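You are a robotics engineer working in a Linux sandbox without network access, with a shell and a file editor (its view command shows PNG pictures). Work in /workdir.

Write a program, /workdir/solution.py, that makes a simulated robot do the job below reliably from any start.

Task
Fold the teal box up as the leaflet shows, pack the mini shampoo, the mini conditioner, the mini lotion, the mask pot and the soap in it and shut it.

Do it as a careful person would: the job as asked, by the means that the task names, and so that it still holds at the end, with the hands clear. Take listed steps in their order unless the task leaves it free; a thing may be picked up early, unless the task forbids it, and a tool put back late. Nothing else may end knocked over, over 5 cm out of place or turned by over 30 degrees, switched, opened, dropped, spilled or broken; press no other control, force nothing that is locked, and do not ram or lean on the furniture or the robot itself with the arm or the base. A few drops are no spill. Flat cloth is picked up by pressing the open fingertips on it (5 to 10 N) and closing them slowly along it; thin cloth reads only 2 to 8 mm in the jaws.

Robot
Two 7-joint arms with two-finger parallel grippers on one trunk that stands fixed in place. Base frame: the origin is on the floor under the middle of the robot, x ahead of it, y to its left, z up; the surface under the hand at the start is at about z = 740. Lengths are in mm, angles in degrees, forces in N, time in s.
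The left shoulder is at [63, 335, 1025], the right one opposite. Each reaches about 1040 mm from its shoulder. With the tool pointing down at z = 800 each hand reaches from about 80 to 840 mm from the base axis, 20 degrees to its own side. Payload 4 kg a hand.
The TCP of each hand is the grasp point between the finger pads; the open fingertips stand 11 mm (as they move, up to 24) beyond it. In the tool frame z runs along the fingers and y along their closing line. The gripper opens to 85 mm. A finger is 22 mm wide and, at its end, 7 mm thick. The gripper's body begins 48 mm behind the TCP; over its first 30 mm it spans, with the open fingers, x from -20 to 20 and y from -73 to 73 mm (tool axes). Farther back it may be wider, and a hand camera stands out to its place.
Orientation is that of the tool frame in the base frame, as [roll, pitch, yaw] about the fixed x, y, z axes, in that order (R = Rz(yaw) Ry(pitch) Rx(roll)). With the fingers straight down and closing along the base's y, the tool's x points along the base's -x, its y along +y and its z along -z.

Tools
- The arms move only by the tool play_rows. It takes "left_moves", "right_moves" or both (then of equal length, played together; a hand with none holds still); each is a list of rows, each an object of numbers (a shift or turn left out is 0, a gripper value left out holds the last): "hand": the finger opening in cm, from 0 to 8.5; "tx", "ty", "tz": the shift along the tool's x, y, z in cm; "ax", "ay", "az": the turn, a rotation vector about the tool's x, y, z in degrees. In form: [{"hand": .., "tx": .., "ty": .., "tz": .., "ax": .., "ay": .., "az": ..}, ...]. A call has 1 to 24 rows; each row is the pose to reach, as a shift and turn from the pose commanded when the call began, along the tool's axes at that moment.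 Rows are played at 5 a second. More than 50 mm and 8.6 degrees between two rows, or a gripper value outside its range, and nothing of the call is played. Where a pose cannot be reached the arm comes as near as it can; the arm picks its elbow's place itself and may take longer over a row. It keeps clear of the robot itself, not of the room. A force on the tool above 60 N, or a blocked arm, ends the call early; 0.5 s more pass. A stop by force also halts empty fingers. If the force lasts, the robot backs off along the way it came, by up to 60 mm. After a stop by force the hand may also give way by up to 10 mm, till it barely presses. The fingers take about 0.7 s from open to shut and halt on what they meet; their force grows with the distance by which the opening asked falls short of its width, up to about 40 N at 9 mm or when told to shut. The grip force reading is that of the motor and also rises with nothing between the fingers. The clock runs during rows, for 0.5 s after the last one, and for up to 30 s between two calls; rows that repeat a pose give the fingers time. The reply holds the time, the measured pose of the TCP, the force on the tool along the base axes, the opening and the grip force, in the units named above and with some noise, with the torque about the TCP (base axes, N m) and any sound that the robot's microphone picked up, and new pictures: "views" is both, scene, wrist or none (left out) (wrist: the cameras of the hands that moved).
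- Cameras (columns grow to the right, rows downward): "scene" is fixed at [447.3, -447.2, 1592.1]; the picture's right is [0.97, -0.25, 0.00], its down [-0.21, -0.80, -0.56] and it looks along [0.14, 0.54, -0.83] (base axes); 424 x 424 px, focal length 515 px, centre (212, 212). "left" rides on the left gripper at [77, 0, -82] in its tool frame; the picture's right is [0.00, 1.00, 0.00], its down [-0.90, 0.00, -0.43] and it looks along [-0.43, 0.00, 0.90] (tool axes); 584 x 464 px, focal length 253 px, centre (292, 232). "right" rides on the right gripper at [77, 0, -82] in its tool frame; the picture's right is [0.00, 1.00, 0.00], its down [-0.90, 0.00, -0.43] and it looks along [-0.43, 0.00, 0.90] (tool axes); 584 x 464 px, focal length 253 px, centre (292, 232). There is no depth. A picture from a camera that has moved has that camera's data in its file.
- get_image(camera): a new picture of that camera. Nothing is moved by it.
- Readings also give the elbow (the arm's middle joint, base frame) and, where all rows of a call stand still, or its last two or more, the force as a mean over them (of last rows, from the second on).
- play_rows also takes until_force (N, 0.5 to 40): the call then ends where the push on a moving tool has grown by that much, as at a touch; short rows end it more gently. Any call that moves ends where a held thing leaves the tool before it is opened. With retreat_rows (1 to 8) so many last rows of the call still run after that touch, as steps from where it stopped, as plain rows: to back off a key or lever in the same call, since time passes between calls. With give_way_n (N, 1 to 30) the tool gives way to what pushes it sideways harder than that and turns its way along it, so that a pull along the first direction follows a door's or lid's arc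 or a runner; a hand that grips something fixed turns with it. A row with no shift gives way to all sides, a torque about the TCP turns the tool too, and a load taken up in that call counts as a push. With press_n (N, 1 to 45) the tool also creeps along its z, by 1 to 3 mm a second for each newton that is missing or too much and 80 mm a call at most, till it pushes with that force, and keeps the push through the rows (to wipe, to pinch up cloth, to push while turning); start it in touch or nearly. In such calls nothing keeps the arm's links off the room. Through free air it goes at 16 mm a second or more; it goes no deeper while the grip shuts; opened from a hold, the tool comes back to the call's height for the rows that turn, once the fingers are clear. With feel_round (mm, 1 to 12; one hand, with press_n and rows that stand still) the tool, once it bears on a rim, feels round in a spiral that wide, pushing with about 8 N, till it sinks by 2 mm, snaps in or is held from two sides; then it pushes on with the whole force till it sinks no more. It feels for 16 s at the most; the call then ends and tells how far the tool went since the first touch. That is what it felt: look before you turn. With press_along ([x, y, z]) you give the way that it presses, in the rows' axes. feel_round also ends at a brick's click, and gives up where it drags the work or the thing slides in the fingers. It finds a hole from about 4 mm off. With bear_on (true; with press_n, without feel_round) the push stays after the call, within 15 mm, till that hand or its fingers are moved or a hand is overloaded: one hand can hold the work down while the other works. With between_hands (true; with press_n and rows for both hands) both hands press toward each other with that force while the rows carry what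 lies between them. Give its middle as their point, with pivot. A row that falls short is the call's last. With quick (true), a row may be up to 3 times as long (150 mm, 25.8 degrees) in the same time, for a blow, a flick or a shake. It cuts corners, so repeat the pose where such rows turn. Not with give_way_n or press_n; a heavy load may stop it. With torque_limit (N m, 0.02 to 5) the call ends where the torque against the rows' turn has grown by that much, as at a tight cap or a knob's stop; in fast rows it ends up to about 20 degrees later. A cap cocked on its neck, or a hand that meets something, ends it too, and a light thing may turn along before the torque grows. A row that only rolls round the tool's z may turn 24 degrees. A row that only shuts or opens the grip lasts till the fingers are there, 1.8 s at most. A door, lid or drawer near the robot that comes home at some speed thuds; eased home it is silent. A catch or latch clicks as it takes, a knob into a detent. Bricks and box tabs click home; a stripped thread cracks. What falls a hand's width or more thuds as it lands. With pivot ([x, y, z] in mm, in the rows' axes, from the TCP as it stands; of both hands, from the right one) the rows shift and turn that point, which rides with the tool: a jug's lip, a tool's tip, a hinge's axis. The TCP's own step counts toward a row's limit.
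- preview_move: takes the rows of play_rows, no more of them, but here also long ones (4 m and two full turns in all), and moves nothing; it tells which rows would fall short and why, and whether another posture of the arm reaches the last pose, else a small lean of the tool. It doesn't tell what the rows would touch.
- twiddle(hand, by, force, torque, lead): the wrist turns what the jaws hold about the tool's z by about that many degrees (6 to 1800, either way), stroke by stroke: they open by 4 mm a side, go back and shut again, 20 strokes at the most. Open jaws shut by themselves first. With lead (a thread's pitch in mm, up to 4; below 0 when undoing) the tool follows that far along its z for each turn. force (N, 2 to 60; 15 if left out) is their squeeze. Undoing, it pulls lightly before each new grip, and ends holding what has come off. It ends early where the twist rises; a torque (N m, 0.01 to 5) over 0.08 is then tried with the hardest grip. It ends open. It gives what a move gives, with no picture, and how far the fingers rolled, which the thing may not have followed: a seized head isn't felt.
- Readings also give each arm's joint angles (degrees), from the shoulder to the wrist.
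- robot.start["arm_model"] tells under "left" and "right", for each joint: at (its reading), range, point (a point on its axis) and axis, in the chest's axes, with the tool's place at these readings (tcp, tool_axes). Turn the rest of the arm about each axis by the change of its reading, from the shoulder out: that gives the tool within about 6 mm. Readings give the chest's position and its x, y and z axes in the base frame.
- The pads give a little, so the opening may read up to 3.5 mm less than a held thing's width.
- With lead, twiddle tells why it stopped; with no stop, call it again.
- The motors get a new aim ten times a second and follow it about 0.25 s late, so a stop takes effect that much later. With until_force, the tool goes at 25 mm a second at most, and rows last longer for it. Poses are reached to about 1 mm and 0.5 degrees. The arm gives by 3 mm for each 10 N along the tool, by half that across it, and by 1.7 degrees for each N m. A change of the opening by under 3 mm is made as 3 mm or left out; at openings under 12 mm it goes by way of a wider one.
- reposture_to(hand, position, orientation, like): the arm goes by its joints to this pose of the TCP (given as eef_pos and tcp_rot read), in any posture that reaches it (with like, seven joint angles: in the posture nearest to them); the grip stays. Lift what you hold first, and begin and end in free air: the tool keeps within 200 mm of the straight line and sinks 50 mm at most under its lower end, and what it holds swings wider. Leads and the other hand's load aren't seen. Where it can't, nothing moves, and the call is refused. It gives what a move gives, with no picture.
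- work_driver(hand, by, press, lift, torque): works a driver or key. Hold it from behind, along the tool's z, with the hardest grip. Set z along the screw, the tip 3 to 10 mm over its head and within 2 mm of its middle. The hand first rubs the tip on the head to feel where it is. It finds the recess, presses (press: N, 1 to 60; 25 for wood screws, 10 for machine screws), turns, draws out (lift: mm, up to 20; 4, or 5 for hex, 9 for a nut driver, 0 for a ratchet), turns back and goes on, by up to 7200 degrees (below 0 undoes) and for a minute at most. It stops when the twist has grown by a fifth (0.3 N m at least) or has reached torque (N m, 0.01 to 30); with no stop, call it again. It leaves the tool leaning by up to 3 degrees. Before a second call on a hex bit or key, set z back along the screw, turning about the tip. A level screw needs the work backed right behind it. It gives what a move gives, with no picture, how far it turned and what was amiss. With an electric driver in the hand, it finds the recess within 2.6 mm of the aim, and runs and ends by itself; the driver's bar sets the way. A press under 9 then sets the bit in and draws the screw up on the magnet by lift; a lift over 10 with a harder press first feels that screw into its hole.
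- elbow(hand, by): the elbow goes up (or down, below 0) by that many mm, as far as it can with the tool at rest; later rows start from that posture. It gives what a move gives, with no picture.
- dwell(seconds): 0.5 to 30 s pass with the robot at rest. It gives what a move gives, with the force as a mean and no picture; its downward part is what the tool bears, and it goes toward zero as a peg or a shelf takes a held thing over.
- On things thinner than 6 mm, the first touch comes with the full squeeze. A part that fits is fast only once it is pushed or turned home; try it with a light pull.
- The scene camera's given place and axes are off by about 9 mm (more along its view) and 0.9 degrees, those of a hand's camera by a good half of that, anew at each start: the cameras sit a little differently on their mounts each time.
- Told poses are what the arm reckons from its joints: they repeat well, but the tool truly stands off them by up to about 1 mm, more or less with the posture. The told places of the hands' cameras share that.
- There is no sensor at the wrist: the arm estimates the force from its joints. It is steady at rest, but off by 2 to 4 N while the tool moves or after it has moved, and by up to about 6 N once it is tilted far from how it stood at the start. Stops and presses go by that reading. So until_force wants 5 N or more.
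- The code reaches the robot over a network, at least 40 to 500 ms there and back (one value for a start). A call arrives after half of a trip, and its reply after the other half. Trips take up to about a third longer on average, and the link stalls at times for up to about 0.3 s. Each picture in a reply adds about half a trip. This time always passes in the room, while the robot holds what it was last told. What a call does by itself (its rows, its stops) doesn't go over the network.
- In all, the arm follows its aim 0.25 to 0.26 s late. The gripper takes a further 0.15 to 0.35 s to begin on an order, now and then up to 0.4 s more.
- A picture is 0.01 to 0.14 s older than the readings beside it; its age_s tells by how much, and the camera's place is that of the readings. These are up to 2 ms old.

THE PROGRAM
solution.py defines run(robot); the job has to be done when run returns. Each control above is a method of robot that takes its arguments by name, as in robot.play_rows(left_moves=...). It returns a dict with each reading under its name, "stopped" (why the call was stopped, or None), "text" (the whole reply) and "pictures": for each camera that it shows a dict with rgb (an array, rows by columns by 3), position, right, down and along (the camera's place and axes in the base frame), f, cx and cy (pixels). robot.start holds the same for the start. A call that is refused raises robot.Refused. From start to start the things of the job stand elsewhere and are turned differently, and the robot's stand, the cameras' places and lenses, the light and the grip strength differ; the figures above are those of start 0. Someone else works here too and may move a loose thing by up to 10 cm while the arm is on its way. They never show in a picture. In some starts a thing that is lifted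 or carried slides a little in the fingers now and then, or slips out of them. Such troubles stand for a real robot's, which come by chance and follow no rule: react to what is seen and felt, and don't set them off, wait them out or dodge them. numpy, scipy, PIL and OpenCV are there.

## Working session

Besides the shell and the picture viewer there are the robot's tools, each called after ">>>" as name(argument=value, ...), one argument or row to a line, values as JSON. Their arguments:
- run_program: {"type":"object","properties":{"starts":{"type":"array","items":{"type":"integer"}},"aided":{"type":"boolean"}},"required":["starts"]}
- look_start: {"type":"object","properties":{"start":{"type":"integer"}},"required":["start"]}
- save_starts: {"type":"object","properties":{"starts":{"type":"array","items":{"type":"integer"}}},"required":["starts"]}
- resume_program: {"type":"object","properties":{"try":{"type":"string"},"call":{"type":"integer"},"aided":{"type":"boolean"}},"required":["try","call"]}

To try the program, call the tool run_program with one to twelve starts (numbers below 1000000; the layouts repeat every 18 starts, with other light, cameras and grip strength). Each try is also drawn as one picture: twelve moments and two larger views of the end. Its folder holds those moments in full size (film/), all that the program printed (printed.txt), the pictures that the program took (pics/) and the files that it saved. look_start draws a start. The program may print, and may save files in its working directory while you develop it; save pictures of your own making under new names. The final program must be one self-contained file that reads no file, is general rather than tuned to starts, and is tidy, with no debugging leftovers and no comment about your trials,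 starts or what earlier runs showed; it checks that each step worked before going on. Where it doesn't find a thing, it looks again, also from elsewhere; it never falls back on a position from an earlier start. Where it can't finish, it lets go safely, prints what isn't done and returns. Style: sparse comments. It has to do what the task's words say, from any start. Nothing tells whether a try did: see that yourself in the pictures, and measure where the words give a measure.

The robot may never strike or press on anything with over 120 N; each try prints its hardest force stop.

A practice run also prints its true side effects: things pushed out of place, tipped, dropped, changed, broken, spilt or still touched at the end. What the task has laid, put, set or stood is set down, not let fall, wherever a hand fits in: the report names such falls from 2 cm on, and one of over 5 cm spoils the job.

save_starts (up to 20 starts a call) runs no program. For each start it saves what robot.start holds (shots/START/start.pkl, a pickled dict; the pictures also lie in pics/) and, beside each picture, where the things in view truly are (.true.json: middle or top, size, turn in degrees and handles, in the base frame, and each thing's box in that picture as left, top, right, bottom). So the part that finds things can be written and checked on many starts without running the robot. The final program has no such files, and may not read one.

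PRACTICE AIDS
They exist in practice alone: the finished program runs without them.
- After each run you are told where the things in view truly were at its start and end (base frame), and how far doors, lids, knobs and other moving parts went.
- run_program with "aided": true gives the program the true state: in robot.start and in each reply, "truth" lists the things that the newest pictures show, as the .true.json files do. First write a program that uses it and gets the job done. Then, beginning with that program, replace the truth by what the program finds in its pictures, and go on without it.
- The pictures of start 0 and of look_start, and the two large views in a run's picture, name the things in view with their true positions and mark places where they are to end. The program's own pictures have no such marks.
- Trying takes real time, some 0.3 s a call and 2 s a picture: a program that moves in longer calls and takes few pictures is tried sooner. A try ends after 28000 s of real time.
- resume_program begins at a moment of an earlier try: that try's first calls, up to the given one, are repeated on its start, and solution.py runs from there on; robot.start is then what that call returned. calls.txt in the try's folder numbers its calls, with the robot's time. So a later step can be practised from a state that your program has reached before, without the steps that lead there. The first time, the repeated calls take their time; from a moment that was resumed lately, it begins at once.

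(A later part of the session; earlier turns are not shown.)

```bash
cd /workdir/dev; cat fold.py
```

```text
TABLE_HEIGHT = 740.0
AHEAD = np.array([1.0, 0.0, 0.0])
FINGERTIP = np.array([(sx * 11.0, sy * y, z) for sx in (1, -1) for sy in (1, -1) for y, z in ((6.0, 0.0), (12.4, -7.0))])
HOVER, CARRY, OVER_WALL, OVER_LID = 100.0, 38.0, 75.0, 215.0
SIDE_NAME = {1: "right", -1: "left"}
LOCKED = dict.fromkeys(("front wall", "wall top", "inner wall", "right side", "left side", "right front ear", "left front ear"), 90.0)


def upright(camera):
    return tool_frame(-UP, camera)


def leaning(way, degrees, camera):
    """Tool axes with the hand's top leaning toward `way`."""
    return tool_frame(-UP - way * np.tan(np.radians(degrees)), camera)


def against(point, normal, R):
    """Where the tip of the shut fingers is when they touch a face at `point`."""
    corners = FINGERTIP @ R.T
    depth = corners @ normal
    weight = np.exp(-(depth - depth.min()) / 2.0)
    corner = weight @ corners / weight.sum()
    return point - corner - normal * (depth.min() - corner @ normal)


def free_edge(name, along=0.0):
    """A point of the edge that lies opposite a panel's crease, the way out to it, and the panel's length."""
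    _, crease, out, outline = PANELS[name]
    length = 48.0 if name == "inner wall" else max((np.array(outline) - crease) @ out)
    out = np.array([*out, 0.0])
    return np.array([*crease, 0.0]) + out * length + np.abs(out[[1, 0, 2]]) * along, out, length


def flap_tip(box, name, R, along=0.0, overlap=18.0):
    """The fingertip's place for pushing a panel over by its edge."""
    turn, shift = box.placings()[name]
    edge, out, _ = free_edge(name, along)
    edge, out, normal = turn @ edge + shift, turn @ out, -turn[:, 2]
    if normal[2] < 0:
        tip = edge + unit(normal * [1, 1, 0]) * (12.4 + 1.5 * out[2]) - UP * overlap
    else:
        tip = against(edge - out * (overlap - 7.0) - normal * 0.5, normal, R)
    tip[2] = max(tip[2], box["z"] + 4.0)
    return tip


def ear_tip(box, name, R):
    """The fingertip's place for pushing an ear round, low down and near its end."""
    turn, shift = box.placings()[name]
    _, crease, out, _ = PANELS[name]
    normal = -unit(turn[:, 2] * [1, 1, 0])
    tip = turn @ [crease[0], crease[1] + out[1] * 48, 0] + shift + normal * (1.5 - (FINGERTIP @ R.T @ normal).min())
    tip[2] = box["z"] + 10.0
    return tip


def sweep(start, end, step):
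    return np.linspace(start, end, int(abs(end - start) // step) + 2)


def tries(count, done, complaint):
    """Counts attempts until `done` holds."""
    for attempt in range(count):
        if done():
            return
        yield attempt
    if not done():
        raise Trouble(complaint)


class Bench:
    """The box on the table and the two hands: `fore` works at the box's front, `aft` at its lid."""

    def __init__(self, robot):
        self.rig = Rig(robot)
        self.items = wanted_items()
        self.box = flat_blank(0.0, 0.0, 0.0, TABLE_HEIGHT)
        self.table = self.fore = self.aft = self.holder = None
        self.least_match = 0.5

    @property
    def front(self):
        return self.box.way(0, -1)

    @property
    def back(self):
        return self.box.way(0, 1)

    @property
    def near(self):
        """The sign of the box's x on the side toward the robot."""
        return 1 if self.box.way(1, 0)[0] < 0 else -1

    @property
    def far(self):
        return self.box.way(-self.near, 0)

    @property
    def headroom(self):
        return OVER_LID if self.box["back wall"] > 10 else HOVER

    def own(self, hand):
        return self.front if hand is self.fore else self.back

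    def level(self, height):
        return self.box["z"] + height

    def loose_creases(self):
        return [name for name in CREASES if name not in LOCKED or self.box["wall top"] < 80]

    def refit(self, views, ranges):
        """Fits the box to the pictures, searching the named creases over their ranges; tells whether it matches."""
        box = self.box
        place = dict(x=2.0, y=2.0, yaw=0.8) if self.holder else dict(x=5.0, y=5.0, yaw=2.0)
        fit(box, views, place, (8, 4) if self.holder else (12, 6, 3), doubtful=ranges)
        for name, (low, high) in ranges.items():
            scan(box, views, name, low, high)
        folded = {name: 4.0 if name in ranges else 1.5 for name in self.loose_creases() if name in ranges or abs(box[name]) > 3}
        found, expected = self.support = fit(box, views, {**place, **folded}, (7, 4, 4))
        return found >= 8 and found >= (0.3 if self.holder else self.least_match) * expected

    def search(self, views, ranges):
        """Finds the box wherever it is now."""
        box, before = self.box, Carton(self.box)
        search_box(box, views, before["yaw"] + np.arange(-45, 46, 3))
        for name, span, step in (("x", 24, 4), ("y", 24, 4), ("yaw", 8, 2)) * 2:
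            scan(box, views, name, box[name] - span, box[name] + span, step)
        if not self.refit(views, ranges):
            box.update(before)
            raise Lost("the box is not to be seen")

    def look(self, ranges=None):
        """Looks at the box from the hands that are up."""
        box, before = self.box, Carton(self.box)
        if not self.refit(self.rig.views(*(hand for hand in self.rig.hands if hand.tip()[2] > self.level(65))), ranges or {}):
            box.update(before)
            raise Lost("the box does not look as expected")
        if self.holder and np.linalg.norm(box.at(0, 0) - before.at(0, 0)) > 15:
            raise Lost("the box has moved")

    def withdraw(self, hand, height=130, y=None):
        """Takes a hand up and over to its own end of the box."""
        y = y or (-190 if hand is self.fore else 210)
        height = max(height, self.headroom * (hand is self.aft))
        hand.travel(self.box.at(0, y, height), upright(self.own(hand)), self.level(height), gap=0)

    def hold(self, hand, x, y):
        """Presses the box down with one hand, which leans away to leave room for the other."""
        if self.holder is hand:
            return
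        if hand is self.fore:
            self.withdraw(self.aft, y=max(210, y + 155))
        else:
            self.withdraw(self.fore)
        R = leaning(self.own(hand), 32, self.own(hand))
        hand.travel(self.box.at(x, y, 75), R, self.level(100), gap=0)
        self.look()
        hand.settle(self.box.at(x, y, 22))
        self.press(hand, x, y, 7, (42,))
        if not 4 < self.box.local(hand.tip())[2] < 12:
            raise Lost("the holding hand did not come down on the card")

    def press(self, hand, x, y, height, forces, lean=(0, 0, 0)):
        hand.unloaded = hand.read("force")
        hand.go(self.box.at(x, y, height), step=8)
        self.holder = hand
        for force in forces:
            hand.bear(force, lean)

    def let_go(self):
        hand, self.holder = self.holder, None
        if hand:
            hand.ease_off()


class Folder(Bench):
    """Folds the blank, crease by crease. Card springs back to about 0.58 of the angle it was bent to."""

    def prise(self, hand, name, along, attempt):
        """Lifts a flat panel's edge off the table by the friction of a fingertip pressed against it."""
        edge, out, length = free_edge(name, along)
        edge, out = self.box.at(*edge), self.box.way(*out)
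        low = UP * (-2.5 if (edge + out * 12)[0] > self.table.edge + 6 else (0.0, -1.0, 1.0)[attempt % 3])
        hand.move([(edge + out * 16 + 60 * UP, None), (edge + out * 16 + 12 * UP, None)])
        hand.move([(edge + out * 14 + low, None), (edge + out * 6 + low, None)], step=6)
        push = dict(press_n=min(25 + attempt, 30), press_along=hand.along(-out))
        hand.wait(4, **push)
        start = hand.aimed_tip()
        hand.move([(start + length * (out * (np.cos(t) - 1) + UP * np.sin(t)), None) for t in np.radians(sweep(3, 50, 3.5))], **push)
        hand.shift(out * 42, step=10)
        hand.sync()

    def bend(self, hand, name, upto, along=0.0, overlap=18.0):
        """Pushes a lifted panel over to `upto` degrees, lets the crease set, and eases it back."""
        R, rest = hand.aim[1], self.box[name]
        tip = lambda angle: flap_tip(self.box.but({name: angle}), name, R, along, overlap)
        out = self.box.way(*PANELS[name][2])
        start = tip(rest) + out * 10
        hand.move([(np.r_[start[:2], hand.aimed_tip()[2]], None), (None, None), (start, None)], step=30)
        hand.move([(tip(angle), None) for angle in sweep(rest, upto, 8)], step=10)
        self.rig.dwell(3)
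        hand.move([(tip(angle), None) for angle in sweep(upto, 0.45 * upto, 10)[1:]] + [(tip(0.45 * upto) + out * 8, None)], step=12)
        self.box[name] = 0.57 * upto

    def inspect(self, hand, spot, ranges=None):
        """Lifts the working hand to a place over the box and looks."""
        hand.sync()
        hand.travel(self.box.at(*spot), hand.aim[1], self.level(spot[2]), gap=0)
        self.look(ranges)

    def fold_flap(self, hand, name, spot, upto, least, along=(0, 0), ears=()):
        """Prises a panel up and bends it until it stays at `least` degrees or more."""
        box, out = self.box, self.box.way(*PANELS[name][2])
        self.inspect(hand, spot, {name: (0, 120)} if box[name] else {})
        for attempt in tries(7, lambda: box[name] >= least, f"the {name} does not stay up"):
            if box[name] < 16:
                self.holder.bear(44, out * 7)
                self.prise(hand, name, along[0], attempt)
                box[name] = 28.0
                self.inspect(hand, spot, {name: (0, 64)})
                self.holder.bear(40)
            else:
                self.bend(hand, name, upto, along[1])
                upto = min(upto + 4, 174)
                box.update(dict.fromkeys(ears, -30.0))
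                self.inspect(hand, spot, {name: (0, 120), **dict.fromkeys(ears[:1], (-64, 12))})

    def fold_ear(self, hand, name, spot):
        box = self.box
        self.inspect(hand, spot, {name: (-64, 12 if box[name] < 12 else 120)})
        for attempt in tries(3, lambda: box[name] >= 82, f"the {name} does not stay in"):
            tip = lambda angle: ear_tip(box.but({name: angle}), name, hand.aim[1])
            first, upto = max(box[name] - 22, -64), 158 + 3 * attempt
            hand.move([(tip(first) + 80 * UP, None), (None, None), (tip(first), None)], step=25)
            hand.move([(tip(angle), None) for angle in sweep(first, upto, 10)], step=12)
            self.rig.dwell(3)
            hand.move([(tip(angle), None) for angle in sweep(upto, 66, 12)[1:]] + [(None, None)])
            box[name] = 90.0
            self.inspect(hand, spot, {name: (-48, 120)})

    def sides(self):
        self.hold(self.aft, 0, 0)
        for s, upto in ((self.near, 165), (-self.near, 171)):
            side = SIDE_NAME[s]
            self.fore.go(self.box.at(s * 70, -110, 130))
            self.fold_flap(self.fore, f"{side} side", (s * 70, -50, 130), upto, 86, (0, -20), (f"{side} front ear", f"{side} back ear"))
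        self.let_go()

    def ears(self, end, sign, hand, holder):
        self.hold(holder, 0, -sign * 22)
        for s in (self.near, -self.near):
            hand.go(self.box.at(s * 85, sign * 120, 130))
            self.fold_ear(hand, f"{SIDE_NAME[s]} {end} ear", (s * 85, sign * 60, 130))

    def back_ears(self):
        self.ears("back", 1, self.aft, self.fore)
        self.let_go()

    def front_ears(self):
        self.ears("front", -1, self.fore, self.aft)

    def curl(self, hand, edge, reach, force, path):
        """Presses on the front end of the card and lifts it along an arc, easing the push as it rises."""
        out = self.front
        hand.move([(edge + out * 22 + 90 * UP, None), (edge + out * 22 + 12 * UP, None)], step=35)
        hand.move([(edge + out * 20 - 2.5 * UP, None), (edge + out * 11 - 2.5 * UP, None)], step=6)
        hand.wait(6, press_n=force, press_along=hand.along(-out))
        start = hand.aimed_tip()
        way = [(start - out * (reach * (1 - np.cos(np.radians(angle))) + (push - force) / 1.8) + UP * (reach * np.sin(np.radians(angle)) + rise), None)
               for angle, push, rise in path]
        hand.move(way, step=3.0)
        hand.shift(out * 50, step=10)
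        hand.sync()

    def inner_wall(self):
        hand, box, spot = self.fore, self.box, (self.near * 40, -150, 120)
        self.hold(self.aft, 0, 22)
        hand.travel(box.at(*spot), upright(self.far), self.level(120), gap=0)
        self.look({"inner wall": (0, 120)} if box["inner wall"] else {})
        self.aft.bear(44, self.front * 7)
        path = ((8, 28, 2), (16, 28, 3), (24, 28, 2), (32, 26, 0), (40, 22, -4), (50, 18, -6), (60, 14, -7), (70, 11, -8), (80, 8, -8), (90, 6, -8))
        for _ in tries(4, lambda: box["inner wall"] > 12, "the inner wall does not come off the table"):
            self.curl(hand, box.at(0, -182.5), 48.2, 28, path)
            box["inner wall"] = 45.0
            self.inspect(hand, spot, {"inner wall": (0, 90)})
        for attempt in tries(3, lambda: box["inner wall"] > 66, "the inner wall does not stay bent"):
            self.bend(hand, "inner wall", 144 + 5 * attempt, overlap=16)
            self.inspect(hand, spot, {"inner wall": (8, 120)})

    def front_wall(self):
        hand, box, spot = self.fore, self.box, (0, -110, 150)
        self.hold(self.aft, 0, 22)
        self.aft.bear(44, self.front * 7)
        hand.travel(box.at(*spot), upright(self.front), self.level(150))
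        path = ((8, 24, 2), (16, 24, 2), (24, 22, 2), (32, 18, 1), (40, 15, -3), (50, 12, -7), (60, 10, -12), (70, 9, -16))
        for _ in tries(4, lambda: box["front wall"] > 22, "the front wall does not come off the table"):
            self.curl(hand, box.at(0, -137 - 24 * max(np.cos(np.radians(box["inner wall"])), 0)), 58, 24, path)
            box["front wall"] = 35.0
            self.inspect(hand, spot, {"front wall": (0, 70), "inner wall": (40, 110)})
        hand.move([(box.at(0, -155, 120), None), (box.at(0, -155, 32), None)], step=35)
        hand.go(box.at(0, -90, 32), step=8)
        self.rig.dwell(3)
        hand.go(box.at(0, -150, 32), step=12)
        box["front wall"] = 48.0
        self.inspect(hand, spot, {"front wall": (20, 70), "inner wall": (40, 110)})

    def roll(self):
        """One hand closes round the front and inner walls and rolls them together; the other presses the tabs home."""
        fore, aft, box = self.fore, self.aft, self.box
        x = -self.near * 60

        def cage(wall, height, tilt, gap):
            turn, shift = box.but({"front wall": wall}).placings()["front wall"]
            across = self.front * np.cos(np.radians(tilt)) - UP * np.sin(np.radians(tilt))
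            return turn @ [x, -76.5 - height, -1.5] + shift - across * gap / 2, leaning(self.front, tilt, self.far)

        for _ in tries(3, lambda: box["front wall"] > 80, "the tabs of the inner wall do not lock"):
            self.hold(aft, 0, 22)
            aft.bear(36)
            fore.travel(box.at(x, -150, 90), cage(45, 62, 45, 44)[1], self.level(120), gap=44)
            fore.move([(box.at(x, -128, 76), None), (box.at(x, -115, 67), None)], step=10)
            for stage in ((45, 62, 45, 44), (53, 52, 45, 44), (60, 44, 45, 44), (75, 42, 42, 44), (87, 39, 30, 44), (88, 38, 20, 44),
                          (88, 37, 11, 41), (88, 30, 0, 36), (88, 19, 0, 30), (88, 10, 0, 25), (88, 8, 0, 18)):
                fore.move([cage(*stage)], step=8, turn=4, gap=stage[3])
            self.let_go()
            fore.move([(box.at(x, -71, 8), None)] * 4, gap=14)
            self.rig.heard = ""
            self.press_wall(aft, self.near * 72)
            for _ in range(3):
                fore.move([(box.at(x, -73, 7), None)] * 6, gap=0)
                fore.wait(5, gap=14)
                if "click" in self.rig.heard:
                    break
            else:
                self.let_go()
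                aft.travel(box.at(self.near * 20, 22, 22), leaning(self.back, 32, self.back), self.level(100))
                self.press(aft, self.near * 20, 22, 7, (42,))
            fore.wait(3, gap=30)
            fore.go(box.at(x, -73, 100), step=20)
            self.let_go()
            box.update(LOCKED)
            self.withdraw(aft)
            self.check_lock()

    def press_wall(self, hand, x):
        """Presses the top of the front wall down, and keeps doing so."""
        box = self.box
        R = leaning(-self.far, 22, self.own(hand))
        hand.travel(box.at(x, -71, 82), R, self.level(90), gap=0)
        self.press(hand, x, -71, 61, (18, 32, 45), self.back * 3)

    def check_lock(self):
        box = self.box
        self.fore.travel(box.at(0, -70, 150), upright(self.front), self.level(130), gap=0)
        views = self.rig.views()
        sprung = box.but({"front wall": 51.0, "wall top": 29.0, "inner wall": 78.0})
        if sum(view.mismatch(sprung) - view.mismatch(box) for view in views) < 0:
            box.update(sprung)
        if not self.refit(views, {} if box["front wall"] > 80 else {"front wall": (30, 76), "inner wall": (40, 110)}):
            raise Lost("the box does not look as expected")

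    def lid_flaps(self):
        hand = self.aft
        self.hold(self.fore, 0, 175)
        for s in (self.near, -self.near):
            hand.go(self.box.at(s * 70, 290, 130))
            self.fold_flap(hand, f"{SIDE_NAME[s]} lid wing", (s * 70, 235, 130), 161, 86, (-3, 15))
        spot = (self.near * 40, 300, 120)
        hand.go(self.box.at(*spot))
        hand.travel(self.box.at(*spot), upright(self.far), self.level(120))
        self.fold_flap(hand, "lid flap", spot, 112, 54)
        hand.go(self.box.at(0, 330, 130))
        self.let_go()

    def back_wall(self):
        """Swings the lid and the back wall up by a wing, then pushes the wall against the ears."""
        hand, box = self.aft, self.box
        self.hold(self.fore, -self.near * 25, 22)
        for _ in tries(3, lambda: box["back wall"] > 12, "the back wall does not come up"):
            self.inspect(hand, (self.near * 90, 220, 150))
            turn, shift = box.placings()[f"{SIDE_NAME[self.near]} lid wing"]
            grip, R = turn @ [self.near * 128, 176, 0] + shift, leaning(self.back, 48, self.front)
            hand.travel(grip - R[:, 2] * 60, R, self.level(130), gap=30)
            hand.go(grip, step=15)
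            hand.move([(grip, None)] * 3, gap=0)
            hinge, axis = box.at(0, 76.5, 1.5), box.way(1, 0)
            swung = lambda angle: (hinge + rot(axis, angle) @ (grip - hinge), rot(axis, angle) @ R)
            hand.move([swung(angle) for angle in sweep(4, 72, 4.5)])
            self.rig.dwell(2)
            hand.move([swung(angle) for angle in sweep(68, 32, 5)])
            hand.wait(3, gap=30)
            hand.shift(-hand.aim[1][:, 2] * 60 + 20 * UP)
            box["back wall"] = 25.0
            hand.travel(box.at(0, 200, 210), upright(self.back), self.level(210), gap=0)
            self.look({"back wall": (0, 50)})
        self.push_lid(((box["back wall"], 0, 118, 55), (35, 3, 110, 55), (48, 5, 80, 55), (62, 5, 50, 55), (76, 3, 22, 50), (89, 0, 8, 50)))
        self.rig.dwell(3)
        hand.move([self.behind_lid(*stage) for stage in ((76, 3, 22, 50), (62, 3, 50, 55), (48, 3, 80, 55), (35, 3, 110, 55), (24, 0, 118, 55))], step=15)
        hand.shift(self.back * 70)
        box["back wall"] = 38.0
        hand.travel(box.at(0, 200, 230), upright(self.back), self.level(230))
        self.let_go()
        self.withdraw(self.fore)
        self.look({"back wall": (10, 60), "lid": (-10, 20)})

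    def behind_lid(self, wall, lid, height, tilt):
        R = leaning(self.back, tilt, self.back)
        turn, shift = self.box.but({"back wall": wall, "lid": lid}).placings()["lid"]
        return against(turn @ [0, 127.5 + height, -1.5] + shift, -turn[:, 2], R), R

    def push_lid(self, stages):
        """Gets a finger under the lid from behind and pushes: stages of wall angle, lid angle, place on the lid, lean."""
        hand = self.aft
        wall, lid, height, tilt = stages[0]
        tip, R = self.behind_lid(wall - 5, lid, height, tilt)
        tip[2] = max(tip[2], self.level(34))
        hand.travel(tip + self.back * 75, R, self.level(210), gap=0)
        hand.move([(tip, R)] + [self.behind_lid(*stage) for stage in stages], step=12)
```

```bash
cd /workdir/dev; cat job.py main.py
```

```text
SURVEY_POSTURE = [-18, 23, -41, 90, 17, 75, 130]
WORK_POSTURE = [-18, 23, -41, 102, 17, 60, 61]
WORK_AREAS = [((-205, -140), (205, 280)), ((-125, -195), (125, 325)), ((-45, -250), (45, 450))]
SLIDE_SPOTS = [[(0, -158), (85, -158), (142, -103), (60, -102), (142, 0), (0, -30)], [(0, 292), (75, 290), (132, 215), (60, 225), (142, 103), (0, 170)]]
SLIDE_LAG = 6.0
PLACES = [(-48, 35), (48, 35), (-58, -22), (12, -21), (71, -21)]


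def rectangle(low, high):
    return [(low[0], low[1]), (high[0], low[1]), (high[0], high[1]), (low[0], high[1])]


def between(start, end, share):
    """The box part of the way from one place to another, turning about the blank's middle."""
    middle = start.at(0, 65) + (end.at(0, 65) - start.at(0, 65)) * share
    box = start.but({"yaw": start["yaw"] + wrap(end["yaw"] - start["yaw"]) * share})
    x, y, _ = middle - box.way(0, 65)
    return box.but({"x": x, "y": y})


class Handler(Folder):
    """Finds things, and moves the loose ones about the table."""

    def together(self, height, camera, y=290):
        """Both hands go to mirrored places; `camera` is the cameras' side, as (ahead, outward)."""
        rows = {}
        for hand in self.rig.hands:
            tip, R = np.array([470, hand.side * y, self.level(height)]), upright([camera[0], camera[1] * hand.side, 0])
            rows[hand] = hand.rows([(tip, R), (tip, R)])
        self.rig.play(rows)

    def take_posture(self, height, camera, like):
        waiting = [self.rig.right, self.rig.left]
        for hand in waiting * 2:
            if hand in waiting:
                try:
                    hand.reposture([470, hand.side * 290, self.level(height)], upright([camera[0], camera[1] * hand.side, 0]), like)
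                    waiting.remove(hand)
                except self.rig.robot.Refused:
                    pass
        if waiting:
            raise Trouble("the arms cannot get into their working posture")

    def survey(self):
        """Looks all round from two heights; finds the blank, the things to pack, the table's edge and what else is there."""
        rig, box = self.rig, self.box
        for hand in rig.hands:
            hand.opening = 0.0
        rig.play({hand: hand.rows([(np.r_[min(hand.tip()[0], 470), hand.tip()[1], self.level(335)], None)]) for hand in rig.hands},
                 dict.fromkeys(rig.hands, 0.0))
        self.take_posture(325, (-0.9, -0.45), SURVEY_POSTURE)
        pictures = {hand: [rig.picture(hand)] for hand in rig.hands}
        for height, camera in ((325, (0.3, -1)), (325, (1, 0.3)), (325, (0, 1)), (190, (0, 1)), (190, (1, 0)), (190, (0.3, -1))):
            self.together(height, camera)
            for hand in rig.hands:
                pictures[hand].append(rig.picture(hand))
        self.take_posture(220, (0, -1), WORK_POSTURE)
        self.together(220, (1, 0), 330)
        for hand in rig.hands:
            hand.camera = Camera(pictures[hand])
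        views = [View(picture, hand.camera) for hand in rig.hands for picture in pictures[hand]]
        search_box(box, views, np.arange(0, 360, 3))
        found, expected = fit(box, views, dict(x=20, y=20, yaw=5), (16, 10, 6, 3, 2, 2), [hand.camera for hand in rig.hands])
        if found < max(100, 0.6 * expected):
            raise Lost("the flat box is not to be seen")
        for item in self.items:
            item.find(views, box, box["z"], (150, -700), (900, 700))
        self.table = Table(views, box, self.items)
        self.fore, self.aft = rig.hands if self.front[1] > 0 else rig.hands[::-1]

    def rest(self, *hands):
        for hand in hands or self.rig.hands:
            hand.travel([440, hand.side * 340, self.level(220)], upright(AHEAD), self.level(self.headroom), gap=0)

    def seek(self, item):
        """Looks for a thing over the whole table, from several sides."""
        self.rest()
        views = []
        for camera in ((1, 0), (0.3, -1), (-0.6, -1), (0.3, -1), (1, 0), (0.3, 1)):
            self.together(325, camera)
            views += self.rig.views()
            if max(item.find(seen, self.box, self.box["z"], (150, -700), (900, 700)) for seen in [views]) > 0.7:
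                break
        self.rest()
        if item.xy is None:
            raise Lost(f"the {item.name} is not to be seen")

    def hand_for(self, item):
        return self.rig.left if item.xy[1] > self.box["y"] else self.rig.right

    def walls(self, xy):
        """How far places are from the walls of the folded box."""
        beyond = np.abs((xy - self.box.at(0, 2)[:2]) @ rot(UP, self.box["yaw"])[:2, :2]) - [116, 72]
        return np.abs(np.linalg.norm(np.maximum(beyond, 0), axis=-1) + np.minimum(beyond.max(-1), 0))

    def grip(self, hand, item):
        """The best way to take a thing: how cramped it is, the place on the table, and the tool's axes."""
        others = [other for other in self.items if other is not item and other.xy is not None]
        options = []
        for yaw in item.yaw + np.arange(0, 360, 180 if item.period > 1 else 15):
            for offset in (0, 10, -10)[:1 + 2 * (item.period > 1)]:
                turn = rot(UP, yaw)
                spot = item.xy + (item.grip + offset) * rot(UP, item.yaw)[:2, 0]
                fingers = spot + np.array([(x, y * (item.width / 2 + 16)) for x in (-9, 0, 9) for y in (1, -1)]) @ turn[:2, :2].T
                body = spot + np.array([(70, 0), (0, 75), (0, -75)]) @ turn[:2, :2].T
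                cramped = sum(max(0, 8 - other.distance(fingers).min()) for other in others)
                if self.headroom == OVER_LID:
                    cramped += max(0, 10 - self.walls(fingers).min())
                cost = 20 * cramped + 5 * max(0, 15 - self.table.room(body).min()) + abs(offset) + abs(wrap(yaw + 25 * hand.side)) / 5
                options.append((cost, cramped, spot, upright(turn[:, 0])))
        _, cramped, spot, R = min(options, key=lambda option: option[0])
        if reach(spot) > 700:
            outward = np.r_[spot - SHOULDER * [1, hand.side], 0]
            R = rot(np.cross(outward, UP), (reach(spot) - 685) / 5) @ R
        return cramped, spot, R

    def approach(self, item):
        """Brings a hand over a thing and looks at it closely, until it is seen where it is expected."""
        for attempt in range(8):
            if item.xy is None:
                self.seek(item)
            hand = self.hand_for(item)
            self.rest(*(other for other in self.rig.hands if other is not hand))
            _, spot, R = self.grip(hand, item)
            height = max(HOVER + 25 * (attempt // 3), self.headroom * (np.abs(self.box.local(np.r_[spot, 0])[:2] - [0, 110]) < 200).all())
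            hand.travel(np.r_[spot, self.level(height)], R, self.level(self.headroom), gap=70)
            xy, yaw = item.xy, item.yaw
            score = item.find(self.rig.views(hand), self.box, self.box["z"], xy - 130, xy + 130)
            if score > 0.7 - 0.04 * attempt and np.linalg.norm(item.xy - xy) < 20 and abs(wrap((item.yaw - yaw) * 360 / item.period)) < 40 * 360 / item.period:
                return hand
            if score < 0.4:
                item.xy = None
        raise Lost(f"the {item.name} is not to be seen from close by")

    def pick(self, item):
        """Takes a thing up; gives the hand, and the way from its fingertips to the middle of the thing's foot."""
        for _ in range(4):
            hand = self.approach(item)
            _, spot, R = self.grip(hand, item)
            inside = self.inside(item)
            low = 7 + 3 * inside + abs(R[2, 1]) * item.width / 2
            hand.travel(np.r_[spot, self.level(HOVER)], R, self.level(HOVER), gap=item.width + (12 if inside else 20))
            hand.go(np.r_[spot, self.level(62 if inside else 34)], step=20)
            if not hand.touch(np.r_[spot, self.level(low)] - hand.aimed_tip(), 8):
                hand.wait(4, gap=12)
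                if hand.read("finger_gap") > 16:
                    hand.holding = True
                    return hand, np.r_[item.xy, self.level(3 * inside)] - hand.aimed_tip()
            hand.wait(2, gap=item.width + 16)
            hand.go(np.r_[spot, self.level(HOVER)], step=20)
        raise Trouble(f"the {item.name} cannot be gripped")

    def inside(self, item):
        return self.headroom == OVER_LID and item.xy is not None and (np.abs(self.box.local(np.r_[item.xy, 0])[:2]) < [104, 60]).all()

    def set_down(self, hand, height):
        """Lowers the held thing until it bears on something, and lets go."""
        hand.touch(UP * (self.level(height - 3) - hand.aimed_tip()[2]), 5)
        hand.holding = False
        hand.wait(3, gap=float(hand.read("finger_gap")) + 9)
        hand.go(np.r_[hand.aimed_tip()[:2], self.level(HOVER)], step=15)

    def put_aside(self, hand, item, offset, keep_off):
        """Takes the held thing to the nearest free place within easy reach that is not in `keep_off`."""
        table, xy = self.table, self.table.plan.xy
        free = (table.distances(~table.bare) > 70) & (table.distances(keep_off) > item.length / 2 + 28) & (reach(xy) < 640) & (reach(xy) > 300)
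        free &= (xy[..., 1] - self.box["y"]) * hand.side > 0
        for other in self.items:
            if other is not item and other.xy is not None:
                free &= other.distance(xy) > 75
        goal = xy[free][np.linalg.norm(xy[free] - item.xy, axis=1).argmin()] if free.any() else item.xy
        hand.shift(UP * (CARRY - 7), step=12)
        hand.move([(np.r_[goal - offset[:2], hand.aimed_tip()[2]], None), (np.r_[goal, self.level(12)] - offset, None)], step=25)
        self.set_down(hand, -offset[2])
        item.xy = goal

    def work_area(self, box):
        return self.table.plan.shape([[box.at(*corner) for corner in rectangle(*area)] for area in WORK_AREAS])

    def after_slip(self, hand, item):
        item.xy = hand.tip()[:2]
        hand.go(np.r_[hand.aimed_tip()[:2], self.level(HOVER + 30)], step=20)
        hand.wait(3, gap=70)
        item.find(self.rig.views(hand), self.box, self.box["z"], item.xy - 130, item.xy + 130)

    def work_place(self):
        """Where to fold the blank: across the robot, well within reach, its near flaps wholly on the table or wholly off it."""
        box, table = self.box, self.table
        yaw, middle = (180.0, 65.0) if self.fore is self.rig.left else (0.0, -65.0)
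        options = []
        for x in table.edge + np.r_[129, 205:340:5]:
            for y in middle + np.arange(-40, 41, 10):
                goal = box.but({"x": x, "y": y, "yaw": yaw})
                far_side = table.room(np.array([(x + 192 - 12 * (along > 135), goal.at(0, along)[1]) for along in range(-130, 266, 15)])).min()
                near_side = reach(np.array([(x - 174, goal.at(0, along)[1]) for along in (-85, 218)])).min()
                swept = np.concatenate([corners for share in (0.2, 0.4, 0.6, 0.8) for corners in footprint(between(box, goal, share))])
                cost = abs(x - 450) * (1 + 2 * (x > 510)) + abs(y - middle) + 25 * (x < table.edge + 150) + 15 * max(0, 252 - near_side)
                cost += 1.5 * max(0, 45 - far_side) + 10 * max(0, 8 - far_side) + 10 * max(0, 8 - table.room(swept).min())
                options.append((cost, goal))
        return min(options, key=lambda option: option[0])[1]

    def clear_way(self, goal):
        """Moves the things that lie where the blank will slide or the hands will work."""
        plan = self.table.plan
        for _ in range(12):
            swept = plan.shape([corners for share in np.linspace(0, 1, 13) for corners in footprint(between(self.box, goal, share))])
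            needed = swept | self.work_area(goal)
            in_way = [item for item in self.items if item.xy is not None and (plan.shape([item.outline(8)]) & needed).any()]
            if not in_way:
                return
            hand, offset = self.pick(in_way[0])
            try:
                self.put_aside(hand, in_way[0], offset, needed)
            except Slipped:
                self.after_slip(hand, in_way[0])
        raise Trouble("there is no room to fold the box")

    def finger_spots(self, goal):
        """Two places on the blank, far apart, that stay on the table and within reach while it slides."""
        stages = [between(self.box, goal, share) for share in (0, 0.5, 1)]

        def cost(hand, spot):
            xy = np.array([stage.at(*spot)[:2] for stage in stages])
            return 20 * np.maximum(0, [self.table.edge + 30 - xy[:, 0].min(), reach(xy).max() - 670, 260 - reach(xy).min(),
                                       -40 - (xy[:, 1] * hand.side).min(), 50 - self.table.room(xy).min()]).sum()

        pairs = [[(s * x, y) for x, y in half for s in (1, -1)] for half in SLIDE_SPOTS]
        pairs = [(cost(self.fore, a) + cost(self.aft, b) - np.hypot(a[0] - b[0], a[1] - b[1]), a, b) for a in pairs[0] for b in pairs[1]]
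        return dict(zip((self.fore, self.aft), min(pairs)[1:]))

    def slide(self, goal):
        """Slides the blank under two fingertips."""
        box, start = self.box, Carton(self.box)
        spots = self.finger_spots(goal)
        for hand, spot in spots.items():
            hand.travel(box.at(*spot, HOVER), upright(self.far), self.level(HOVER), gap=0)
        self.look()
        if np.linalg.norm(box.at(0, 65) - start.at(0, 65)) > 15:
            return
        start = Carton(box)

        def pose(hand, share, height):
            there = between(start, goal, share)
            lag = SLIDE_LAG * min(1, 10 * share) * unit(goal.at(*spots[hand]) - start.at(*spots[hand]))
            return there.at(*spots[hand], height) + lag, rot(UP, there["yaw"] - start["yaw"]) @ turns[hand]

        turns = {hand: hand.aim[1] for hand in spots}
        length = max(np.linalg.norm(goal.at(*spot) - start.at(*spot)) for spot in spots.values())
        self.rig.play({hand: hand.rows([pose(hand, 0, 15)], 30) for hand in spots})
        way = [(0, height) for height in (8, 2, -2, -6, -6)] + [(share, -6) for share in sweep(0, 1, 7 / (length + 7))[1:]]
        way += [(1, height) for height in (-6, -6, 0, 15, 50, 85, 120, 150, 150)]
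        self.rig.play({hand: [hand.rows([pose(hand, *point)], 999, 999)[0] for point in way] for hand in spots})
        box.update(between(start, goal, 0.9))
        self.search(self.rig.views(), {})

    def make_room(self):
        for item in self.items:
            if item.xy is None:
                self.seek(item)
        for attempt in range(8):
            goal = self.work_place()
            self.clear_way(goal)
            off = np.abs([self.box["x"] - goal["x"], self.box["y"] - goal["y"], wrap(self.box["yaw"] - goal["yaw"])])
            if (off < np.array([6, 22, 2.5]) * (1 + 0.5 * (attempt > 3))).all():
                return
            self.slide(goal)
        raise Trouble("the blank does not slide to where it can be folded")

    def find_box(self):
        """Lifts both hands clear and looks for the box from several sides."""
        self.retire()
        views = []
        for camera in ((1, 0), (0.3, 1), (1, 0), (0.3, -1)):
            self.together(325, camera)
            views += self.rig.views()
        self.rest()
        before = self.box.at(0, 0)
        self.search(views[2:], {name: (self.box[name] - 40, self.box[name] + 40) for name in self.loose_creases() if abs(self.box[name]) > 8})
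        if np.linalg.norm(self.box.at(0, 0) - before) < 10:
            self.least_match = max(self.least_match - 0.1, 0.3)

    def retire(self):
        """Sets down what is held, lets go, and takes both hands clear."""
        self.let_go()
        for hand in self.rig.hands:
            hand.sync()
            if hand.holding:
                self.set_down(hand, 5)
            elif hand.opening == 0 and hand.read("finger_gap") > 2:
                hand.wait(3, gap=30)
        self.rest()


class Job(Handler):
    """Packs the folded box and shuts it."""

    def place_for(self, item, wanted):
        """The free place in the box that is nearest to the one wanted, with room for the fingers."""
        limit = 106 - item.length / 2
        spots = np.array([(x, y) for x in np.arange(-limit, limit + 1, 2) for y in np.arange(-22, 36, 3)])
        shape = np.concatenate([np.linspace(a, b, 7) for a, b in zip(item.outline(3, (0, 0), 0), np.roll(item.outline(3, (0, 0), 0), 1, 0))]
                               + [[(0, 0)], bar(-11, 11, item.width / 2 + 15)])
        points = (spots[:, None] + shape) @ rot(UP, self.box["yaw"])[:2, :2].T + self.box.at(0, 0)[:2]
        cost = np.linalg.norm(spots - wanted, axis=1)
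        for other in self.items:
            if other is not item and self.inside(other):
                cost += 30 * np.maximum(-other.distance(points).min(1), 0)
        return spots[cost.argmin()]

    def way_in(self, hand, wanted):
        """Stops on the way to the box: low over the table, round the raised lid, then over a wall."""
        x, y, _ = self.box.local(hand.aimed_tip())
        far = -self.near
        if y > 110:
            corner = [(far * 178, 330, CARRY)] * int(x * far < 178 and y > 250)
            return [(x, y, CARRY)] + corner + [(far * 178, 190, CARRY), (far * 178, 110, OVER_WALL), (far * 140, 55, OVER_WALL)]
        if y < -190:
            return [(x, y, CARRY), (x * 0.5, -190, CARRY), (wanted[0], -135, OVER_WALL)]
        return [(x, y, OVER_WALL)] * 2

    def stow(self, hand, item, offset, wanted):
        box, goal = self.box, upright(self.far)
        spin = goal @ hand.aim[1].T
        offset = spin @ offset
        first, second, *others = [box.at(*stop) for stop in self.way_in(hand, wanted)]
        hand.go(first, step=12)
        hand.move(hand.crossing(second, goal, 0) + [(stop, None) for stop in others], step=25)
        hand.go(box.at(*wanted, OVER_WALL - 5) - offset, step=25)
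        item.xy, item.yaw = hand.tip()[:2] + offset[:2], item.yaw + np.degrees(np.arctan2(spin[1, 0], spin[0, 0]))
        self.look()
        spot = box.at(*self.place_for(item, wanted), OVER_WALL - 5)
        hand.settle(spot - offset, upright(self.far))
        self.set_down(hand, 3 - offset[2])
        item.xy = spot[:2]
        hand.go(box.at(0, -5, 135), gap=70)
        item.packed = item.find(self.rig.views(hand), box, box["z"] + 3, item.xy - 60, item.xy + 60) > 0.4 and self.inside(item)

    def pack(self):
        for item, wanted in zip(self.items, PLACES):
            for _ in tries(7, lambda: item.packed, f"the {item.name} does not get into the box"):
                hand, offset = self.pick(item)
                try:
                    if hand.aim[1][2, 2] > -0.999:
                        self.put_aside(hand, item, offset, self.work_area(self.box))
                    else:
                        self.stow(hand, item, offset, wanted)
                except Slipped:
                    self.after_slip(hand, item)

    def corner(self, rise, flap, down):
        """Where two fingertips 42 mm apart touch the flap and the lid, which stands `rise` degrees open, and their slant."""
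        placed = self.box.but({"back wall": 90.0, "lid": 90.0 - rise, "lid flap": flap}).placings()
        (flap_turn, flap_shift), (lid_turn, lid_shift) = placed["lid flap"], placed["lid"]
        low = flap_turn @ [0, 270.6 + down, -1.5] + flap_shift
        _, along, depth = lid_turn.T @ (low - lid_shift)
        high = lid_turn @ [0, along - np.sqrt(42 ** 2 - (depth + 1.5) ** 2), -1.5] + lid_shift
        return low, high, np.degrees(np.arctan2((high - low)[2], (high - low) @ self.back))

    def cap(self, *stage):
        low, high, slant = self.corner(*stage)
        return (low + high) / 2, leaning(self.front, slant, self.far)

    def swing_lid(self):
        """One hand braces the front wall while the other pushes the lid up and over."""
        fore, box = self.fore, self.box
        R = leaning(self.front, 50, self.far)
        fore.travel(against(box.at(0, -79, 34), self.front, R) + 10 * self.front, R, self.level(130), gap=0)
        fore.shift(10 * self.back, step=5)
        stages = ((22, 0, 118, 55), (35, 3, 118, 55), (45, 6, 118, 50), (55, 15, 118, 45), (65, 20, 105, 45), (78, 22, 90, 45),
                  (88, 28, 75, 45), (90, 40, 65, 45), (90, 50, 62, 48), (90, 60, 62, 50), (90, 67, 62, 50))
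        self.push_lid(stages)
        fore.shift(self.front * 40, step=10)

    def tuck(self):
        """One hand takes the lid's front corner, bends the flap in behind the front wall and presses the lid home."""
        fore, aft, box = self.fore, self.aft, self.box
        rest = box["lid flap"]
        tip, R = self.cap(28, rest - 15, 18)
        fore.go(box.at(0, -130, 125), R, gap=42)
        fore.go(tip + 8 * UP)
        fore.move([self.cap(24, rest - 10, 18)], step=5)
        R = leaning(self.back, 35, self.back)
        stop = against(box.at(0, 78, 44), self.back, R)
        aft.shift(8 * UP + 8 * self.back, step=5)
        aft.move([(box.at(0, 110, 75), R), (stop + 25 * self.back, None)])
        aft.go(stop, step=6)
        stages = ((23, 65, 20), (22, 75, 22), (21, 85, 23), (21, 95, 24), (21, 106, 24), (21, 118, 24), (18, 122, 23), (15, 120, 21), (12, 116, 17))
        for stage in stages:
            fore.move([self.cap(*stage)], step=5, turn=4)
        _, high, slant = self.corner(*stages[-1])
        for tilt, gap in ((slant / 2, 52), (0, 70)):
            across = self.back * np.cos(np.radians(tilt)) + UP * np.sin(np.radians(tilt))
            fore.move([(high - across * gap / 2, leaning(self.front, tilt, self.far)), (None, None)], gap=gap)
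        fore.go(box.at(0, box.local(high)[1] - 3, 51) - self.back * 35, step=3)
        self.rig.dwell(3)
        aft.shift(self.back * 30, step=6)
        fore.sync()
        fore.shift(12 * UP, step=3)
        fore.shift(60 * UP + self.front * 60)

    def press_lid(self):
        self.fore.travel(self.box.at(0, -48, 90), upright(self.far), self.level(130), gap=0)
        self.fore.touch(-39 * UP, 14)
        self.rig.dwell(2)
        self.fore.shift(12 * UP, step=3)

    def lid_rise(self):
        return 180 - self.box["back wall"] - self.box["lid"]

    def look_at_lid(self):
        self.box.update({"back wall": 88.0, "lid": 91.0, "lid flap": 90.0})
        self.rest()
        self.look({"lid": (-5, 95), "back wall": (34, 90)})

    def shut(self):
        self.rest()
        self.look()
        for _ in tries(4, lambda: self.lid_rise() < 5, "the lid does not stay shut"):
            if self.lid_rise() > 15:
                self.press_wall(self.fore, 0)
                self.let_go()
                self.inspect(self.fore, (0, -110, 150))
                self.swing_lid()
                self.tuck()
                self.look_at_lid()
            if self.lid_rise() <= 15:
                self.press_lid()
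                self.look_at_lid()

    def attempt(self, step):
        """Does a step; where the box is not as expected, finds it anew and starts the step again."""
        for _ in range(3):
            try:
                return step()
            except Lost:
                if self.table is not None:
                    self.find_box()
                    if step != self.make_room and self.headroom == HOVER:
                        self.make_room()
        step()


def run(robot):
    job = Job(robot)
    steps = [(job.survey, "find the things"), (job.make_room, "make room"), (job.sides, "raise the sides"),
             (job.back_ears, "turn in the back ears"), (job.front_ears, "turn in the front ears"), (job.inner_wall, "crease the inner wall"),
             (job.front_wall, "raise the front wall"), (job.roll, "lock the front wall"), (job.lid_flaps, "fold the lid's flaps"),
             (job.back_wall, "raise the back wall"), (job.pack, "pack the things"), (job.shut, "shut the lid")]
    for index, (step, _) in enumerate(steps):
        try:
            job.attempt(step)
        except (Trouble, robot.Refused) as trouble:
            print(f"Stopped: {trouble}. Not done: {', '.join(what for _, what in steps[index:])}.")
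            with suppress(Trouble, robot.Refused):
                job.retire()
            return
    print("The box is folded, packed and shut.")
```

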